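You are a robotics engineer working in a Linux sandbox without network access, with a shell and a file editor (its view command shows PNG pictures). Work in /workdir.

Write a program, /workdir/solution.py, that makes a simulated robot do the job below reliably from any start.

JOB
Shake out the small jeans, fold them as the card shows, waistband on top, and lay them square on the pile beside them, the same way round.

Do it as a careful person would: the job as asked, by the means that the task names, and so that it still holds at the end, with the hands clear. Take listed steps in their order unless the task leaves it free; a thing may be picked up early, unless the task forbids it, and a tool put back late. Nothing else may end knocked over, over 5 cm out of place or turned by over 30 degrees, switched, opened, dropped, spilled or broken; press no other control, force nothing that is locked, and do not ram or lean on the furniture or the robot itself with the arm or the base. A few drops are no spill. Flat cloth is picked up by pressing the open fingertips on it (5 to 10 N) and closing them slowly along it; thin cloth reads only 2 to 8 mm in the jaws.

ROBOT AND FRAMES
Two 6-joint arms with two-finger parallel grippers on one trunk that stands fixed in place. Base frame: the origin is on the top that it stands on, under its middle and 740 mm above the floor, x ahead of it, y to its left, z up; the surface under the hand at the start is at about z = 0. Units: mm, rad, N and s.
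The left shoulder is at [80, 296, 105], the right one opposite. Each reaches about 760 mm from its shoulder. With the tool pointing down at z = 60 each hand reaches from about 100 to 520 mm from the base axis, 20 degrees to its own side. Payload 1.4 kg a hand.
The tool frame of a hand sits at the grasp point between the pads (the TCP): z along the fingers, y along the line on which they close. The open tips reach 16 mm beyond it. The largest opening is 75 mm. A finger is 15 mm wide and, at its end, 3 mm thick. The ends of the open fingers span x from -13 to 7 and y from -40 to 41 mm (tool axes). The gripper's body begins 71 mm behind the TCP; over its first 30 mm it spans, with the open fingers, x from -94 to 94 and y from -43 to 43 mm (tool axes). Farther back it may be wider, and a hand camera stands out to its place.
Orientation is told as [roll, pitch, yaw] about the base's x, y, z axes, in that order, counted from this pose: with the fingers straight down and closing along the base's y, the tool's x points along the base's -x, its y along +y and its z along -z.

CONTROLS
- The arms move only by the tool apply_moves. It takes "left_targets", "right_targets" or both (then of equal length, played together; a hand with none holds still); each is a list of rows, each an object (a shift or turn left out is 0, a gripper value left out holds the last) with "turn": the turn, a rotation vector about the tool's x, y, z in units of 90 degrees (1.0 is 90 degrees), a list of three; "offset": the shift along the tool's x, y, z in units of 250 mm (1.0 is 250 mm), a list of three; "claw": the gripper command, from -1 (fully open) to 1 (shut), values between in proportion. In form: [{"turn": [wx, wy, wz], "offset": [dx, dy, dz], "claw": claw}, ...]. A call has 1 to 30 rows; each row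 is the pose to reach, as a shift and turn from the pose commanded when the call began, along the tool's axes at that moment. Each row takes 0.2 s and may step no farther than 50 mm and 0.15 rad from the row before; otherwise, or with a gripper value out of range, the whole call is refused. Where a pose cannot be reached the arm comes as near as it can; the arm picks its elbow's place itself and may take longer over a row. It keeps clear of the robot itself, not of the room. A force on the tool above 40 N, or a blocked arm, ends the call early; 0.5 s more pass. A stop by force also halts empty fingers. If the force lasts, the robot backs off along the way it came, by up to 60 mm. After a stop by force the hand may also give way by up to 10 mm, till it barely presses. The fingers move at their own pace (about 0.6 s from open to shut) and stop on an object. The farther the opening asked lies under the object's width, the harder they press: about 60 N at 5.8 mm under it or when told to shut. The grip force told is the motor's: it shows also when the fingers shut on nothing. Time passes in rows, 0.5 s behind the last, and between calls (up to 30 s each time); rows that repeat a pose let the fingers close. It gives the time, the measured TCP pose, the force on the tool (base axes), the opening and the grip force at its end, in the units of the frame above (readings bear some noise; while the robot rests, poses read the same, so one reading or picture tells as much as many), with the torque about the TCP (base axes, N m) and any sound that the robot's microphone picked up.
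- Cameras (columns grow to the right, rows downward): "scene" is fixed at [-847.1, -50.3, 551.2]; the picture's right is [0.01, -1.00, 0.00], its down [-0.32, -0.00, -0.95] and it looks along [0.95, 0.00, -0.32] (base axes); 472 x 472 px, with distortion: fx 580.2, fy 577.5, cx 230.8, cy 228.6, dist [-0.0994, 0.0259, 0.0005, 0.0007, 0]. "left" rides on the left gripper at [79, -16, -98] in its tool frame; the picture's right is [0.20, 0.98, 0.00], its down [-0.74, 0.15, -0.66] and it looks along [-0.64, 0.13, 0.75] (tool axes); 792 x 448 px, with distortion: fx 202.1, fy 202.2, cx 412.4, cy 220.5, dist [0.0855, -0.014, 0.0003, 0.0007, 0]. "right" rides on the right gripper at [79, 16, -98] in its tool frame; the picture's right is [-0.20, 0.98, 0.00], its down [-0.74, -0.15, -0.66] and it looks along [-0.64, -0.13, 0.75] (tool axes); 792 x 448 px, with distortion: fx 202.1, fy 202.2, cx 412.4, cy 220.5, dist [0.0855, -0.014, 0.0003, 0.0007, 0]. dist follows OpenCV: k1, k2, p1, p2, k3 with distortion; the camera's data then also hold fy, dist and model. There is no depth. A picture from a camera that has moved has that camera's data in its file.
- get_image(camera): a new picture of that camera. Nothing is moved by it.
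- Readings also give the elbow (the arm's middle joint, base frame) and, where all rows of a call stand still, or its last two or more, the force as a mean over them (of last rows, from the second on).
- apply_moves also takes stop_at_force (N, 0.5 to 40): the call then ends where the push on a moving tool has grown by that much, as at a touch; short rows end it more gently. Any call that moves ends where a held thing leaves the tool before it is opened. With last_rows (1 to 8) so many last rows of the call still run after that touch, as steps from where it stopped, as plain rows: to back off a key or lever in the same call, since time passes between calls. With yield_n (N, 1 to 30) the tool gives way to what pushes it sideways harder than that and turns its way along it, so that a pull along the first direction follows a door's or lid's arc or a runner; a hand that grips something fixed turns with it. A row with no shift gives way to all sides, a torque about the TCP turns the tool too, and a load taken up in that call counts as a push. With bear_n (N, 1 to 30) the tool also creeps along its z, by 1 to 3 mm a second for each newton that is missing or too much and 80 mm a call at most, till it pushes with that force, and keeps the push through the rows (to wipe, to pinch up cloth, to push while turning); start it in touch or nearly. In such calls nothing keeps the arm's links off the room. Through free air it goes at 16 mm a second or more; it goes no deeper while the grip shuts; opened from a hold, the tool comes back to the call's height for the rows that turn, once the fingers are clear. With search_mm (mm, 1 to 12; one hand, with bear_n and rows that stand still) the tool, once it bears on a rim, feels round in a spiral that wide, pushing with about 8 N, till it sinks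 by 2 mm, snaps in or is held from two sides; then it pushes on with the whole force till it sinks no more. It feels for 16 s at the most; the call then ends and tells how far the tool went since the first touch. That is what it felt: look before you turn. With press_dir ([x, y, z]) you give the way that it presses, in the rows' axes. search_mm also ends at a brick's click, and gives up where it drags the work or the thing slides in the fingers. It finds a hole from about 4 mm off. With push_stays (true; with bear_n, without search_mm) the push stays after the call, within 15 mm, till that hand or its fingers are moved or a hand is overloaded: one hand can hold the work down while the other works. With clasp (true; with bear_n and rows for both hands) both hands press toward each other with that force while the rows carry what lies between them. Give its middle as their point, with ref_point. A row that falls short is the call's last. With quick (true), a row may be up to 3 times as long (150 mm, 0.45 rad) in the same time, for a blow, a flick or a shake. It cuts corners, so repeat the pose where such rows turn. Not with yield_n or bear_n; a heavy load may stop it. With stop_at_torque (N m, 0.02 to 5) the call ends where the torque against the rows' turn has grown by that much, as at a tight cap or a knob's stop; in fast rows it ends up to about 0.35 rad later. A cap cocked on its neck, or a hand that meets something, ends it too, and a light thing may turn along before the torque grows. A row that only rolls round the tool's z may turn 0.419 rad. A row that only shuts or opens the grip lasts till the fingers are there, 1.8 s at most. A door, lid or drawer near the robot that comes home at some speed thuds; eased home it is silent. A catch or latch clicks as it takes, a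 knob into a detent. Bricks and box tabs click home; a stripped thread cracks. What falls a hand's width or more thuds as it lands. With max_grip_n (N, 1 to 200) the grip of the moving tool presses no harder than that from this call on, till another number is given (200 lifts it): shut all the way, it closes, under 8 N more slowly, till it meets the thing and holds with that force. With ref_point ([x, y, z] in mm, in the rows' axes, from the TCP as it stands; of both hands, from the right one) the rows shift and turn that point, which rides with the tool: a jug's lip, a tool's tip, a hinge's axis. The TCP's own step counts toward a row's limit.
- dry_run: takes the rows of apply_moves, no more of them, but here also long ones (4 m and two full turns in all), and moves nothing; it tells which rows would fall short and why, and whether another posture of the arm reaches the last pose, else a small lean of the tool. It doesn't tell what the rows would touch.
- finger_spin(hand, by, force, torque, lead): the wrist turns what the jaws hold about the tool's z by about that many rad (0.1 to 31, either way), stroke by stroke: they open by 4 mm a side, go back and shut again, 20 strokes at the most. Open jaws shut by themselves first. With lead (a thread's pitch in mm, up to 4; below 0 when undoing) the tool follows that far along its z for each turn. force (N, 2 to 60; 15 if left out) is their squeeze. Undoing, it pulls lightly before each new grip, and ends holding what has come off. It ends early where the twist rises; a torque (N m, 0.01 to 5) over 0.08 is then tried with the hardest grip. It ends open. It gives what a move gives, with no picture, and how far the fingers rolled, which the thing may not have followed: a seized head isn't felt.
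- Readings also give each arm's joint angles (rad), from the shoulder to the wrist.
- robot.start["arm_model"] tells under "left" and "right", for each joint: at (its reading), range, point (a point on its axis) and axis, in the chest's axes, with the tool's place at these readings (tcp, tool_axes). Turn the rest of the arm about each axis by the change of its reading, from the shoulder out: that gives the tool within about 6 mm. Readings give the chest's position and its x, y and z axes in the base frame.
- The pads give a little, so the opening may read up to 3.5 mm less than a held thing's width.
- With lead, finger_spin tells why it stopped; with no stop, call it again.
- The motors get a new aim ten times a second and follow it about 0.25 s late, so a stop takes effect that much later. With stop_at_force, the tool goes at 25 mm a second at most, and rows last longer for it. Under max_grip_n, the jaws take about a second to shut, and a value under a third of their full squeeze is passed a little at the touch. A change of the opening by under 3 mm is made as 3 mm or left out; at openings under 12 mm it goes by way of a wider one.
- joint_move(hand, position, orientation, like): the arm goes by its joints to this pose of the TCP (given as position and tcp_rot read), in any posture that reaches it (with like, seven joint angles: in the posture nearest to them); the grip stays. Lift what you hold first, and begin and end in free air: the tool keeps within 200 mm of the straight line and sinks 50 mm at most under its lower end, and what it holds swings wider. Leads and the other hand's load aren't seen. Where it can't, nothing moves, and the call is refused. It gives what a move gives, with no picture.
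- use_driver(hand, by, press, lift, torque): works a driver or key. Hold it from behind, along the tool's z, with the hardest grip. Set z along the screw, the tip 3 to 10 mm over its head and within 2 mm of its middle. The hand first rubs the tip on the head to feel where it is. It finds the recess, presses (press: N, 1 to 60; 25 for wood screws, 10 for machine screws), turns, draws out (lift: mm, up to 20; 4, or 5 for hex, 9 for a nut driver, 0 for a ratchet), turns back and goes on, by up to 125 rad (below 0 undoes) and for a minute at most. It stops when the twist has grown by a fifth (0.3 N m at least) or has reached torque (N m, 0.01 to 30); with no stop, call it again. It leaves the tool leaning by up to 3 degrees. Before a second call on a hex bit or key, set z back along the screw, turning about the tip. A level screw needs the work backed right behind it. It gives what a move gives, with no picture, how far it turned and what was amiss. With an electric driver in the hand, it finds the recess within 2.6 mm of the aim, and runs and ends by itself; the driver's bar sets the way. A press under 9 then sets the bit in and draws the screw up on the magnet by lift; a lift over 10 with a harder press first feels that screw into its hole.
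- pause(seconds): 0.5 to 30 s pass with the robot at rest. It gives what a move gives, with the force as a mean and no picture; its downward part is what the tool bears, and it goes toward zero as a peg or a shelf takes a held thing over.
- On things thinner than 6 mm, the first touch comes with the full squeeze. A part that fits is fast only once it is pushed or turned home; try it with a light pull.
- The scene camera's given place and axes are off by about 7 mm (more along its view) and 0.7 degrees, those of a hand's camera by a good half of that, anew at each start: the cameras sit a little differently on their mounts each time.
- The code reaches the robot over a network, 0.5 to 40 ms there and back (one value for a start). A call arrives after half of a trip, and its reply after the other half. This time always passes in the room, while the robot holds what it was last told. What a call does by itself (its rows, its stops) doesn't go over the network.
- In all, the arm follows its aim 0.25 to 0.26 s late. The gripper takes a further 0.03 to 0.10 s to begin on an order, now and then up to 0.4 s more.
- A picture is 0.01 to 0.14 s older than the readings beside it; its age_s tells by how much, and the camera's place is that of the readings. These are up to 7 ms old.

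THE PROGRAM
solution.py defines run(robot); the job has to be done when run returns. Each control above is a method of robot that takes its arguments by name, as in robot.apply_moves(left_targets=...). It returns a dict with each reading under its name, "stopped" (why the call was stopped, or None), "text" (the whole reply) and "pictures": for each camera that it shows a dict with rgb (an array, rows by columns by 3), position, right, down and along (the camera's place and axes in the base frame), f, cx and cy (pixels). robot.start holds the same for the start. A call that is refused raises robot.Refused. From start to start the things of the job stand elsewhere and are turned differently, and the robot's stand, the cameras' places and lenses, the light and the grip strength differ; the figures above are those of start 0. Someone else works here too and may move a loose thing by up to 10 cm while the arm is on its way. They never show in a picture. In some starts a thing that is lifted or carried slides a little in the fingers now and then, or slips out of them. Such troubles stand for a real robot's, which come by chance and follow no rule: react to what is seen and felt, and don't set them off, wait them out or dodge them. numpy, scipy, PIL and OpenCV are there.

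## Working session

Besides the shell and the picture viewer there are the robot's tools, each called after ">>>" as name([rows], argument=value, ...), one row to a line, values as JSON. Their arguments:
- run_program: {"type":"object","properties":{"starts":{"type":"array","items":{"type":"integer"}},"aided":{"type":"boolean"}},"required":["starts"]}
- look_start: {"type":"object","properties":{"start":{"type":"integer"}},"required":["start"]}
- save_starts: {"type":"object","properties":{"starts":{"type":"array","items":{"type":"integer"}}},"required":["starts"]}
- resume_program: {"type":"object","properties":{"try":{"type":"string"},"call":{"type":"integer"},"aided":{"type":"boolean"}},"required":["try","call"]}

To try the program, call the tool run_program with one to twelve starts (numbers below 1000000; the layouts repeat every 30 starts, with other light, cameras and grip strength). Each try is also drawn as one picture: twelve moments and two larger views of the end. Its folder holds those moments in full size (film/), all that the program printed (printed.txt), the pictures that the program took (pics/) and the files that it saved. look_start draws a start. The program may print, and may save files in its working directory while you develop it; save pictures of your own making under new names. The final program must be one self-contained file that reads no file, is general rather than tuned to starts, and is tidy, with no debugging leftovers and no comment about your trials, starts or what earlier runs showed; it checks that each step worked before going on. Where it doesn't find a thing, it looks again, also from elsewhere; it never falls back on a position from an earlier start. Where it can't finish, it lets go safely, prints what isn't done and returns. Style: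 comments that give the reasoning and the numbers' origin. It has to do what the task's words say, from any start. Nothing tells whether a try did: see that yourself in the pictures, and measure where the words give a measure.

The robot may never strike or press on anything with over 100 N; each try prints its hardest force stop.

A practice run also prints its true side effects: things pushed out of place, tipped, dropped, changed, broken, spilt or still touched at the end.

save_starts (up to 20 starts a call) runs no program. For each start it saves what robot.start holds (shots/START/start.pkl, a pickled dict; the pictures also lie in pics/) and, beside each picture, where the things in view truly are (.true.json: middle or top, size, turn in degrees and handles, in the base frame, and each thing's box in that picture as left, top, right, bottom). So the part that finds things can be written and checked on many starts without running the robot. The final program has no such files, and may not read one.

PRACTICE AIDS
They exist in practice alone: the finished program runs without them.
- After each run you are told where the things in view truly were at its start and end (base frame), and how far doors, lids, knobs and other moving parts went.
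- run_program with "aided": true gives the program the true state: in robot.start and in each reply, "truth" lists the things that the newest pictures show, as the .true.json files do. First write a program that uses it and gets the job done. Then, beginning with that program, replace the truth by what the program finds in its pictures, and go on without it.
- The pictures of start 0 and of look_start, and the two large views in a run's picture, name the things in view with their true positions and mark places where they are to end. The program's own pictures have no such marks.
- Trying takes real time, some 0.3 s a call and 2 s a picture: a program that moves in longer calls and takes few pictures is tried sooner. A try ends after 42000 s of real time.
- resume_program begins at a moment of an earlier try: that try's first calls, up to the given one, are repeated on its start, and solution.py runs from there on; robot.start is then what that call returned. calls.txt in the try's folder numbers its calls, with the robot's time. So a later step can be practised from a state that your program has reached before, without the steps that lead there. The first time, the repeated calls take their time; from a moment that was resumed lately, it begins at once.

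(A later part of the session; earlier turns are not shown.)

View /workdir/tmp/a.png

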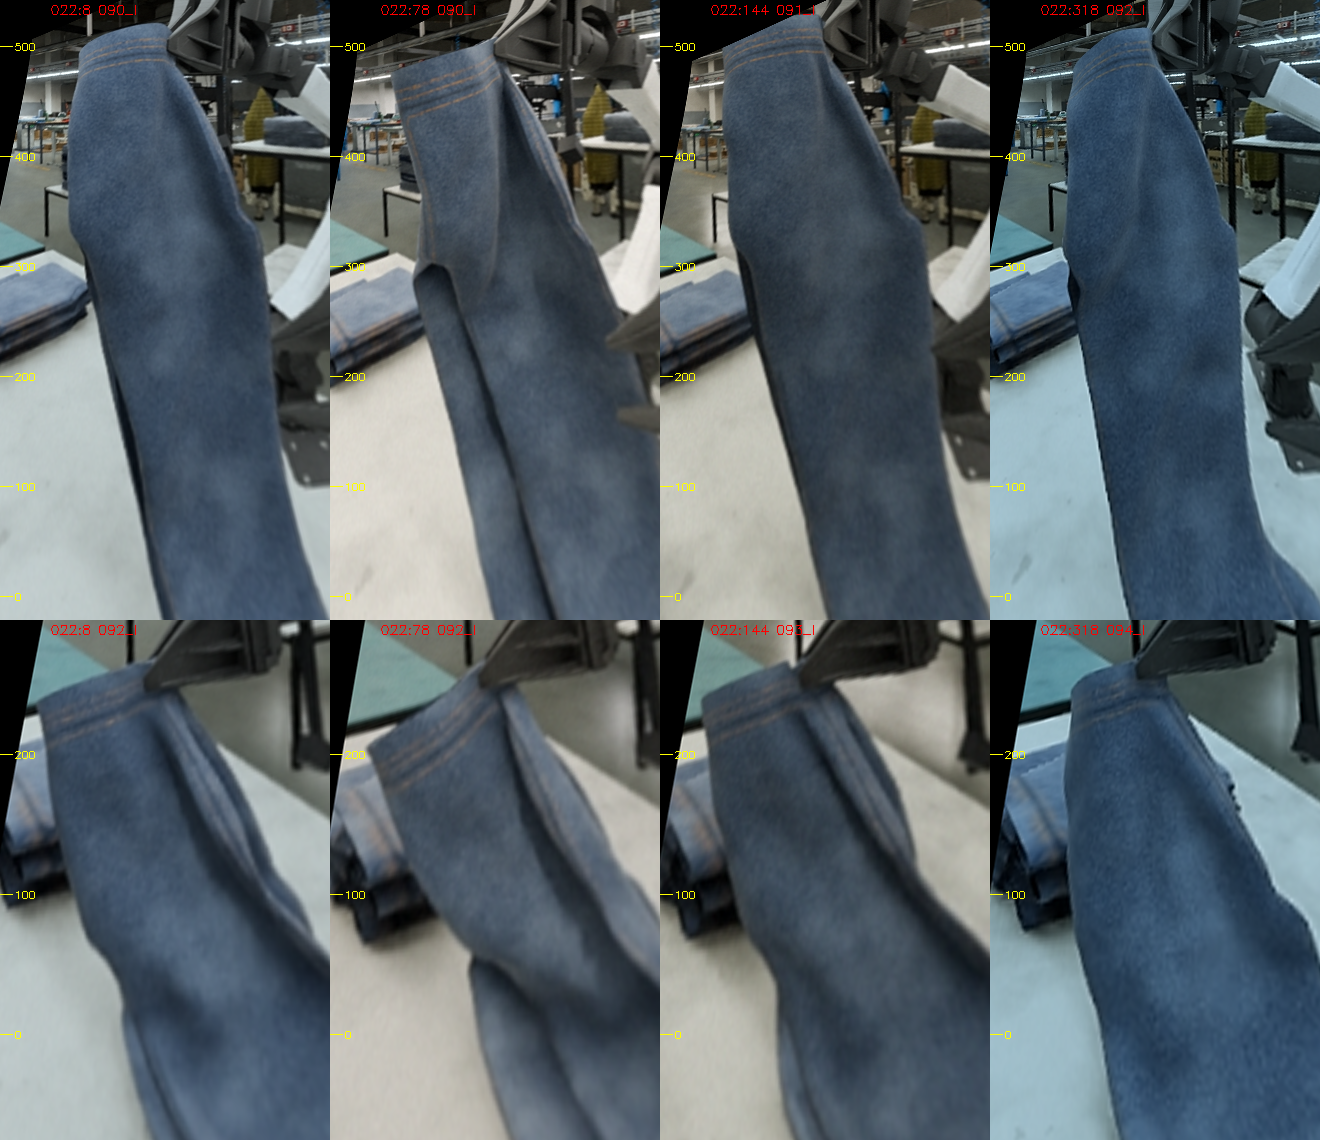

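```bash
cd /workdir && wc -l dev/*.py && cat dev/mk.sh dev/dry.sh
```

```text
    68 dev/air.py
   126 dev/arm.py
   167 dev/base.py
   143 dev/base_v1.py
    98 dev/cal.py
    12 dev/crops.py
   171 dev/dbg.py
    30 dev/e1.py
    63 dev/e10.py
    32 dev/e11.py
    84 dev/e12.py
    56 dev/e13.py
    54 dev/e14.py
    64 dev/e15.py
    46 dev/e16.py
    72 dev/e17.py
    25 dev/e2.py
    27 dev/e3.py
    20 dev/e4.py
    46 dev/e5.py
    26 dev/e6.py
    22 dev/e7.py
    18 dev/e8.py
    45 dev/e9.py
    33 dev/fake.py
    59 dev/front.py
    17 dev/grid.py
    32 dev/kin.py
    20 dev/last.py
   144 dev/late.py
    66 dev/mid.py
    11 dev/mont.py
   155 dev/plan.py
    22 dev/pv.py
     9 dev/r1.py
    26 dev/r2.py
     8 dev/r3.py
    59 dev/reg.py
    31 dev/reg2.py
    57 dev/see.py
    10 dev/tagpics.py
    26 dev/tools.py
    12 dev/upright.py
    30 dev/view.py
    29 dev/vis.py
  2371 total
#!/bin/bash
# usage: mk.sh part1 part2 ... -> solution.py
cd /workdir/dev; cat "$@" > ../solution.py; python3 -m py_compile ../solution.py
#!/bin/bash
# dry.sh s1 s2 : kinematic dry runs, plan lines to tmp/fN.txt
cd /workdir; for s in "$@"; do (python3 dev/fake.py $s; grep -v "move t\|pic \|^Z \|HANG\|WALL\|LAY\|contact\|HELD\|^S \|^P \|SEEN" tmp/fake_start$s/log.txt | cut -c1-${C:-260} > tmp/f$s.txt; grep "move t" tmp/fake_start$s/log.txt | tail -1 >> tmp/f$s.txt) & done; wait
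```

```bash
cd /workdir && cat dev/base.py dev/plan.py dev/arm.py
```

```text
import numpy as np
import cv2
from scipy import ndimage
from scipy.linalg import block_diag
from scipy.optimize import least_squares, minimize
from scipy.spatial.transform import Rotation

# ------------------------------------------------------------------ the arms
# Lengths are read off robot.start["arm_model"] (mm). Joint angles are counted
# here from the posture "upper arm upright, tool straight down", with the same
# signs for both arms: turn, shoulder, elbow, wrist pitch, wrist side, roll.
SIDES = ("left", "right")
OTHER = {"left": "right", "right": "left"}
BASE = {"left": np.array([60.0, 300.0, 0.0]), "right": np.array([60.0, -300.0, 0.0])}
SHOULDER_OUT, SHOULDER_UP, UPPER_ARM, WRIST_DROP = 20.0, 105.0, 264.0, 74.0
FOREARM = np.array([245.0, 0.0, 60.0])
WRIST_TO_TCP = np.array([44.0, 0.0, 166.3])
# The joints' ranges, less 0.06 rad, and less what would stretch the elbow or bring two wrist axes into line.
Q_LOW = np.array([-2.5, -1.47, -1.0, -3.04, -1.3, -2.0])
Q_HIGH = np.array([2.5, 2.0, 1.42, -0.09, 1.3, 2.0])
TOOL_DOWN = np.diag([-1.0, 1.0, -1.0])
UP = np.array([0.0, 0.0, 1.0])
TIP = 16.0          # the fingertips lie this far beyond the TCP
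FULL_OPEN = 75.0
# What the motors' readings miss: an angle for each joint and a shift of the whole arm. calibrate() fills these in.
BIAS = {side: np.zeros(6) for side in SIDES}
SHIFT = {side: np.zeros(3) for side in SIDES}


def turn_about(axis, angle):
    """Rotation matrices about a base axis (0, 1, 2) for an array of angles."""
    angle = np.asarray(angle, float)
    i, j = (axis + 1) % 3, (axis + 2) % 3
    R = np.zeros(angle.shape + (3, 3))
    R[..., axis, axis] = 1.0
    R[..., i, i] = R[..., j, j] = np.cos(angle)
    R[..., j, i] = np.sin(angle)
    R[..., i, j] = -R[..., j, i]
    return R


def rpy(roll, pitch, yaw):
    return turn_about(2, yaw) @ turn_about(1, pitch) @ turn_about(0, roll) @ TOOL_DOWN


def rotvec(R):
    return Rotation.from_matrix(R).as_rotvec()


def rotmat(v):
    return Rotation.from_rotvec(v).as_matrix()


def unit(v):
    v = np.asarray(v, float)
    return v / (np.linalg.norm(v, axis=-1, keepdims=True) + 1e-12)


def heading(angle):
    return np.array([np.cos(angle), np.sin(angle)])


def bearing(v):
    return float(np.arctan2(v[1], v[0]))


def left_of(v):
    return np.array([-v[1], v[0]])


def wrap(angle):
    return (angle + np.pi) % (2 * np.pi) - np.pi


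def at_height(xy, z):
    return np.array([xy[0], xy[1], z], float)


def joints_of(side, read):
    s = 1.0 if side == "right" else -1.0
    return np.array([s * read[0], read[1], read[3] - np.pi / 2, read[4] - np.pi / 2,
                     s * (read[5] - np.pi / 2), s * read[6]])


def chain(side, q):
    """Shoulder, elbow, knuckle and wrist points, the wrist link's axes, and the tool's pose."""
    q = np.asarray(q, float) + BIAS[side]
    Ra = turn_about(2, q[..., 0])
    shoulder = BASE[side] + SHIFT[side] + Ra @ np.array([SHOULDER_OUT, 0, SHOULDER_UP])
    elbow = shoulder + Ra @ turn_about(1, q[..., 1]) @ (UPPER_ARM * UP)
    knuckle = elbow + Ra @ turn_about(1, q[..., 1] + q[..., 2]) @ FOREARM
    Rw = Ra @ turn_about(1, q[..., 1] + q[..., 2] + q[..., 3])
    wrist = knuckle - Rw @ (WRIST_DROP * UP)
    R = Rw @ turn_about(0, -q[..., 4]) @ turn_about(2, -q[..., 5]) @ TOOL_DOWN
    return shoulder, elbow, knuckle, wrist, Rw, wrist + R @ WRIST_TO_TCP, R


def fk(side, q):
    return chain(side, q)[5:]


def as_read(side, q):
    """The tool's pose as the robot itself reckons it."""
    p, R = fk(side, q - BIAS[side])
    return p - SHIFT[side], R


def tip_of(side, q):
    p, R = fk(side, q)
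    return p + TIP * R[..., 2]


def reach(side, tip, wrist):
    """Joint angles that put the fingertips at a place, given the hand's pitch and its two other wrist angles."""
    wrist = wrist + wrist_angles(BIAS[side])
    Rw = turn_about(1, wrist[..., 0])
    R = Rw @ turn_about(0, -wrist[..., 1]) @ turn_about(2, -wrist[..., 2]) @ TOOL_DOWN
    hand = R @ (WRIST_TO_TCP + TIP * UP) - Rw @ (WRIST_DROP * UP)
    t = np.asarray(tip, float) - BASE[side] - SHIFT[side]
    ahead = np.sqrt(np.maximum(t[..., 0] ** 2 + t[..., 1] ** 2 - hand[..., 1] ** 2, 1.0))
    turn = np.arctan2(t[..., 1], t[..., 0]) - np.arctan2(hand[..., 1], ahead)
    r, z = ahead - hand[..., 0] - SHOULDER_OUT, t[..., 2] - hand[..., 2] - SHOULDER_UP
    fore, d = np.linalg.norm(FOREARM), np.hypot(r, z)
    shoulder = np.arctan2(r, z) - np.arccos(np.clip((UPPER_ARM ** 2 + d ** 2 - fore ** 2) / (2 * UPPER_ARM * d), -1, 1))
    elbow = (np.pi / 2 + np.arctan2(FOREARM[2], FOREARM[0])
             - np.arccos(np.clip((UPPER_ARM ** 2 + fore ** 2 - d ** 2) / (2 * UPPER_ARM * fore), -1, 1)))
    return np.stack([turn, shoulder, elbow, wrist[..., 0] - shoulder - elbow, wrist[..., 1], wrist[..., 2]], -1) - BIAS[side]


def wrist_angles(q):
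    return np.stack([q[..., 1] + q[..., 2] + q[..., 3], q[..., 4], q[..., 5]], -1)


def facing(closing, tilt=0.0):
    """The tool's turn when it closes along this bearing, with the fingers tilted from straight down towards it."""
    return rpy(tilt, 0.0, np.asarray(closing) - np.pi / 2)


def camera_pose(side, p, R):
    """Place and axes (rows: right, down, along) of a hand's camera, from the mounts' nominal figures."""
    s = 1.0 if side == "right" else -1.0
    axes = np.array([[-0.202 * s, 0.979, 0.0], [-0.738, -0.152 * s, -0.657], [-0.644, -0.133 * s, 0.754]])
    return p + R @ np.array([79.0, 16.0 * s, -98.0]), axes @ np.swapaxes(R, -1, -2)


def arm_balls(side, q, opening=FULL_OPEN):
    """The arm as balls (centres, radii): 0-3 fingers, 4-12 the rest of the hand, then wrist and links."""
    shoulder, elbow, knuckle, wrist, Rw, p, R = chain(side, q)
    h, s = opening / 2, 1.0 if side == "right" else -1.0
    hand = np.array([[-3, h + 2, 10, 6], [-3, -h - 2, 10, 6], [-10, h + 7, -25, 15], [-10, -h - 7, -25, 15],
                     [-18, h + 11, -62, 20], [-18, -h - 11, -62, 20], [-68, h + 11, -66, 17], [-68, -h - 11, -66, 17],
                     [-44, 30, -88, 34], [-44, -30, -88, 34], [-44, 0, -130, 33],
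                     [88, 16 * s, -104, 22], [30, 10 * s, -115, 14]], float)
    balls = [p[..., None, :] + hand[:, :3] @ np.swapaxes(R, -1, -2)]
    links = [wrist, wrist + Rw @ np.array([52.0, 0, 0]), knuckle]
    q = np.asarray(q, float)
    heel = elbow + turn_about(2, q[..., 0]) @ turn_about(1, q[..., 1] + q[..., 2]) @ (FOREARM * UP)
    links += [knuckle + (heel - knuckle) * k for k in (0.25, 0.5, 0.75, 1.0)]
    links += [elbow + (shoulder - elbow) * k for k in (0.0, 0.25, 0.5, 0.75, 1.0)]
    links.append(BASE[side] + 40 * UP + 0 * shoulder)
    radii = np.r_[hand[:, 3], 36, 40, 42, 32, 32, 34, 42, 48, 38, 33, 33, 44, 40]
    return np.concatenate(balls + [np.stack(links, -2)], -2), radii


def pointing(towards, rise=0.0, roll=0.0):
    """The tool's turn when it points level along a bearing, or rises from there; unrolled, its x and camera are below."""
    return rpy(0.0, -np.pi / 2 - rise, towards) @ turn_about(2, roll)


# ------------------------------------------------------------------ keeping clear
MAST_FOOT = 52.0                                # radius of the foot of the robot's mast, at the origin
MAST_AXIS = unit([-0.36, 0.0, 1.0])             # the mast leans back
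TO_WALL, WALL = heading(np.pi / 4), 480.0
CARD_HALF, CARD_DEPTH, CARD_TOP, CARD_LEAN = 210.0, 193.0, 265.0, np.radians(22.5)

ARM_MARGIN = np.r_[np.zeros(16), np.full(10, 35.0)]     # the robot keeps its forearms this much farther from the other arm


class Room:
    """What the arms must keep off: table, mast, card (with the wall behind it) and pile."""

    def __init__(self):
        self.card = None        # middle of the card's front foot, and the direction along it
        self.pile = None        # middle, direction towards the waistbands, half length, half width, top

    def card_gap(self, p):
        foot, along = self.card
        a, n, z = (p[..., :2] - foot) @ along, (p[..., :2] - foot) @ left_of(along), p[..., 2]
        c, s = np.cos(CARD_LEAN), np.sin(CARD_LEAN)
        face = np.maximum(np.maximum(z * s - n * c, z * s + (n - CARD_DEPTH - 30) * c), z - CARD_TOP)
        return np.hypot(np.maximum(face, 0), np.maximum(abs(a) - CARD_HALF, 0))

    def pile_gap(self, p):
        middle, along, length, width, top = self.pile
        d = p[..., :2] - middle
        out = np.stack([abs(d @ along) - length, abs(d @ left_of(along)) - width, p[..., 2] - top], -1)
        return np.linalg.norm(np.maximum(out, 0), axis=-1)

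    def clearance(self, side, q, opening=FULL_OPEN, other=None, floor=0.0, touching=True):
        """Least gap (mm) round the arm. With touching, the fingers may meet the table and the pile."""
        balls, radii = arm_balls(side, q, opening)
        free = slice(4 if touching else 0, 16)
        gaps = [(balls[..., free, 2] - radii[free] - floor).min(-1)]
        if self.card is not None:
            gaps.append((self.card_gap(balls) - radii).min(-1) - 8.0)   # its place is known less well
        gaps.append((WALL - balls[..., :2] @ TO_WALL - radii).min(-1))
        if self.pile is not None:
            gaps.append((self.pile_gap(balls[..., free, :]) - radii[free]).min(-1))
        up = np.maximum(balls @ MAST_AXIS - 40.0, 0)
        girth = np.where(balls[..., 2] < 90 + radii, MAST_FOOT, 28.0)
        gaps.append((np.linalg.norm(balls - up[..., None] * MAST_AXIS - 40 * UP, axis=-1) - girth - radii).min(-1))
        own = np.linalg.norm(balls[..., :13, None, :] - balls[..., None, 20:, :], axis=-1)
        gaps.append((own - radii[:13, None] - radii[20:]).min((-1, -2)))
        own = np.linalg.norm(balls[..., 11:12, :] - balls[..., 16:19, :], axis=-1)
        gaps.append((own - radii[11] - radii[16:19]).min(-1))
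        # With the wrist near the axis of the arm's base, a small step of the tool would swing the whole arm.
        out = np.stack([np.cos(q[..., 0]), np.sin(q[..., 0])], -1)
        gaps.append(((balls[..., 13, :2] - BASE[side][:2]) * out).sum(-1) - 75.0)
        if other is not None:
            far = np.linalg.norm(balls[..., :20, None, :] - other[0][..., None, :, :], axis=-1)
            gaps.append((far - (radii + ARM_MARGIN)[:20, None] - other[1]).min((-1, -2)) - 8.0)
        return np.min(gaps, 0)


WRIST_GRID = np.stack(np.meshgrid(np.arange(-2.6, 0.9, 0.22), np.linspace(-1.25, 1.25, 11), np.linspace(-1.95, 1.95, 17),
                                  indexing="ij"), -1)
HALF_TURN = np.diag([-1.0, -1.0, 1.0])      # the jaws grip the same when rolled by half a turn


def steer(room, side, tips, turns, weights=1.0, slack=3.0, start=None, others=None, opening=12.0, grip=np.eye(3)):
    """Joint angles that take the fingertips along a path, and how badly they do it.

    The wrist often can't give the turns that are wanted, so weights say how much
    each of the tool's three axes matters at each point, and slack how many mm
    the fingertips may stray. Dynamic programming over a grid of wrist angles
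    finds the best way roughly; least squares then make it smooth and exact.
    """
    tips, n = np.asarray(tips, float), len(tips)
    turns, weights = np.broadcast_to(turns, (n, 3, 3)), np.broadcast_to(weights, (n, 3))
    slack = np.broadcast_to(slack, n)

    def misfit(q, i, most=np.inf):
        p, R = fk(side, q)
        other = None if others is None else (np.broadcast_to(others[0], (n,) + others[0].shape[-2:])[i], others[1])
        gap = room.clearance(side, q, opening, other)
        askew = (R @ grip - turns[i]) * np.sqrt(np.minimum(weights[i], most))[..., None, :]
        return np.concatenate([(p + TIP * R[..., 2] - tips[i]) / slack[i][..., None], askew.reshape(q.shape[:-1] + (9,)),
                               np.stack([np.maximum(25 - gap, 0) / 30, np.maximum(7 - gap, 0) / 1.5], -1)], -1)

    total = 0.0 if start is None else 4 * ((WRIST_GRID - wrist_angles(start)) ** 2).sum(-1)
    back = []
    for i in range(n):
        steps = []
        for axis in range(3 if i else 0):
            moves = np.stack([ndimage.shift(total, np.eye(3)[axis] * d, order=0, cval=1e9) + 0.2 * d * d
                              for d in (-2, -1, 0, 1, 2)])
            steps.append(moves.argmin(0) - 2)
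            total = moves.min(0)
        back.append(steps)
        q = reach(side, tips[i], WRIST_GRID)
        beyond = np.maximum(np.maximum(Q_LOW - q, q - Q_HIGH), 0).sum(-1)
        near = beyond < 0.4
        cost = 400.0 + 400 * beyond
        cost[near] = np.minimum((misfit(q[near], i, 12.0)[:, 3:] ** 2).sum(-1), 300) + 100 * beyond[near]
        total = total + cost
    cell = list(np.unravel_index(total.argmin(), total.shape))
    wrist = []
    for steps in back[::-1]:
        wrist.append(WRIST_GRID[tuple(cell)])
        for axis in range(len(steps) - 1, -1, -1):
            cell[axis] -= steps[axis][tuple(cell)]
    rough = np.clip(reach(side, tips, np.array(wrist[::-1])), Q_LOW + 1e-3, Q_HIGH - 1e-3)

    every = np.arange(n)
    links = 1.5 * np.kron(np.eye(n) - np.eye(n, k=-1), np.eye(6))[6 * (start is None):]
    anchor = np.zeros(len(links))
    if start is not None:
        anchor[:6] = 1.5 * start

    def jacobian(x):
        r = misfit(x.reshape(n, 6) + 1e-4 * np.eye(7, 6)[:, None], every)
        return np.vstack([block_diag(*np.moveaxis((r[:6] - r[6]) / 1e-4, 0, -1)), links])

    fit = least_squares(lambda x: np.r_[misfit(x.reshape(n, 6), every).ravel(), links @ x - anchor], rough.ravel(),
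                        jacobian, bounds=(np.tile(Q_LOW, n), np.tile(Q_HIGH, n)), max_nfev=25, ftol=3e-3)
    return fit.x.reshape(n, 6), 2 * fit.cost


def polyline(corners, step=35.0):
    """Points about a step apart along straight pieces."""
    corners = np.asarray(corners, float)
    points = [corners[:1]]
    for a, b in zip(corners, corners[1:]):
        n = max(1, int(round(np.linalg.norm((b - a)[:3]) / step)))
        points.append(a + (b - a) * np.arange(1, n + 1)[:, None] / n)
    return np.concatenate(points)


def free_way(room, side, start, goal, other, floor):
    """Joint angles of via points that join two postures in free air, or None."""
    def gap(q):
        return room.clearance(side, q, FULL_OPEN, other, floor, touching=False)

    def free(a, b):
        # 14 mm all round; where an end of the way has less, the arm must draw away from there.
        k = np.linspace(0, 1, 20)[:, None]
        q = a[..., None, :] * (1 - k) + b[..., None, :] * k
        need = np.min([gap(end) - 0.5 + 25 * abs(q - end).max(-1) for end in (start, goal)], 0)
        return (gap(q) > np.minimum(need, 14.0)).all(-1)

    if free(start, goal):
        return [goal]
    rng = np.random.default_rng(0)
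    for spread in (0.25, 0.4, 0.6, 0.9):
        via = start + (goal - start) * rng.random((200, 1)) + rng.normal(0, spread, (200, 6))
        via = np.clip(via, Q_LOW, Q_HIGH)
        via = via[free(start, via)]
        via = via[free(via, goal)]
        if len(via):
            length = abs(via - start).max(1) + abs(via - goal).max(1) + 0.2 * abs(via - (start + goal) / 2).sum(1)
            return [via[length.argmin()], goal]
    return None


# ------------------------------------------------------------------ moving
# The joints' stiffness in N mm per rad, to work out how far beyond the table
# an aim must lie for a given push.
STIFFNESS = np.array([80e3, 80e3, 80e3, 10e3, 10e3, 10e3])
ROW_MM, ROW_RAD = 49.0, 0.147       # just under the longest row allowed


class Trouble(Exception):
    """A step went wrong in a way that calls for a new look at the jeans."""


def row_sizes(side, q, mm=ROW_MM, rad=ROW_RAD):
    """How many rows each step of a joint path is worth."""
    p, R = as_read(side, q)
    return np.maximum(np.linalg.norm(np.diff(p, axis=0), axis=1) / mm,
                      np.linalg.norm(rotvec(np.swapaxes(R[:-1], 1, 2) @ R[1:]), axis=1) / rad)


def paced(paths, mm=45.0):
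    """Joint paths (side: postures, equally many) cut anew into even rows; each path's first posture is left out."""
    n = len(next(iter(paths.values())))
    where = np.linspace(0, n - 1, 20 * (n - 1) + 1)
    fine = {s: np.stack([np.interp(where, np.arange(n), c) for c in np.transpose(q)], -1) for s, q in paths.items()}
    length = np.r_[0, np.max([row_sizes(s, q, mm, 0.138) for s, q in fine.items()], 0).cumsum()]
    marks = np.linspace(0, length[-1], max(int(np.ceil(length[-1])), 1) + 1)[1:]
    return {s: list(np.stack([np.interp(marks, length, c) for c in q.T], -1)) for s, q in fine.items()}


class Rig:
    """The two arms. They are commanded by joint angles, so that every row is within reach."""

    def __init__(self, robot):
        self.robot, self.room = robot, Room()
        self.last = robot.start
        self.aim = {s: self.joints(s) for s in SIDES}
        self.sent = {s: self.pose(s) for s in SIDES}        # the pose that the next rows count from
        self.opening = {s: FULL_OPEN for s in SIDES}
        self.mount = {s: np.zeros(6) for s in SIDES}        # how each camera sits off its told place: mm, rad

    def pose(self, side):
        return np.array(self.last[side + "_position"], float), rpy(*self.last[side + "_tcp_rot"])

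    def tip(self, side):
        return tip_of(side, self.joints(side))

    def joints(self, side):
        return joints_of(side, self.last[side + "_joint angles"])

    def balls(self, side):
        balls, radii = arm_balls(side, self.joints(side), self.width(side))
        return balls, radii + ARM_MARGIN

    def width(self, side):
        return float(self.last[side + "_gripper_width"])

    def force(self, side):
        return np.array(self.last[side + "_force"], float)

    def play(self, paths, quick=False, **options):
        """Run paths (side: list of postures, or of (posture, opening)) together; steps too long are split."""
        rows = {s: [np.r_[self.aim[s], self.opening[s]]] for s in paths}
        for i in range(max(len(path) for path in paths.values())):
            ends = {}
            for s, path in paths.items():
                goal = path[min(i, len(path) - 1)]
                goal = np.r_[goal] if isinstance(goal, tuple) else np.r_[goal, rows[s][-1][6]]
                ends[s] = np.r_[rows[s][-1][:6], goal[6]], goal
            size = max(row_sizes(s, np.linspace(a[:6], b[:6], 9)).max() * 8 for s, (a, b) in ends.items())
            for s, (a, b) in ends.items():
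                rows[s] += list(np.linspace(a, b, max(int(np.ceil(size / (3 if quick else 1))), 1) + 1)[1:])
        if quick:
            options["quick"] = True
        for i in range(1, len(rows[s]), 30):
            for s in paths:
                p0, R0 = self.sent[s]
                options[s + "_targets"] = [
                    {"offset": (R0.T @ (p - p0) / 250.0).tolist(), "turn": (rotvec(R0.T @ R) / (np.pi / 2)).tolist(),
                     "claw": float(np.clip(1 - 2 * row[6] / FULL_OPEN, -1, 1))}
                    for row in rows[s][i:i + 30] for p, R in [as_read(s, row[:6])]]
            self.last = self.robot.apply_moves(**options)
            note(self, "move")
            fault = self.last["stopped"] or ("out of reach" in self.last["text"] and "a pose was out of reach")
            for s in paths:
                row = rows[s][i:i + 30][-1]
                self.aim[s], self.opening[s] = self.joints(s) if fault else row[:6], row[6]
                self.sent[s] = self.pose(s) if fault else as_read(s, row[:6])
            if fault:
                raise Trouble(fault)

    def follow(self, paths, mm=45.0):
        self.play(paced({s: np.vstack([self.aim[s], q]) for s, q in paths.items()}, mm))

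    def way_to(self, side, goal, floor=85.0, opening=FULL_OPEN):
        """Rows of a free way to a posture, with the fingers over floor (the heap is 75 mm high)."""
        via = free_way(self.room, side, self.aim[side], np.asarray(goal, float), self.balls(OTHER[side]), floor)
        if via is None:
            raise Trouble("no free way for the %s arm" % side)
        return [(q, opening) for q in paced({side: np.vstack([self.aim[side]] + via)})[side]]

    def go(self, side, goal, **how):
        self.play({side: self.way_to(side, goal, **how)})

    def steer(self, side, tips, turns, *how, free=False, lean=0.0, **more):
        """A joint path from the present aim or, with free, from anywhere and with the jaws either way round."""
        more.setdefault("others", self.balls(OTHER[side]))
        if not free:
            return steer(self.room, side, tips, turns, *how, start=self.aim[side], **more)
        return min((steer(self.room, side, tips, turns, *how, grip=flip @ turn_about(1, lean), **more) for flip in (np.eye(3), HALF_TURN)),
                   key=lambda way: way[1])

    def picture(self, camera):
        reply = self.robot.get_image(camera=camera)
        note(self, "picture", reply)
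        pic = dict(reply["pictures"][camera], camera=camera)
        if camera not in SIDES:
            return pic
        q = self.joints(camera)
        return moved(dict(pic, joints=q), camera_error(camera, q, 0.0, 0.0, self.mount[camera]))


def pressed(side, q, force):
    """The aim at which a hand that rests in this posture pushes with this force (base axes)."""
    jacobian = (tip_of(side, q + 1e-4 * np.eye(6)) - tip_of(side, q)) / 1e-4
    return np.clip(q + jacobian @ force / STIFFNESS, Q_LOW - 0.04, Q_HIGH + 0.04)
```

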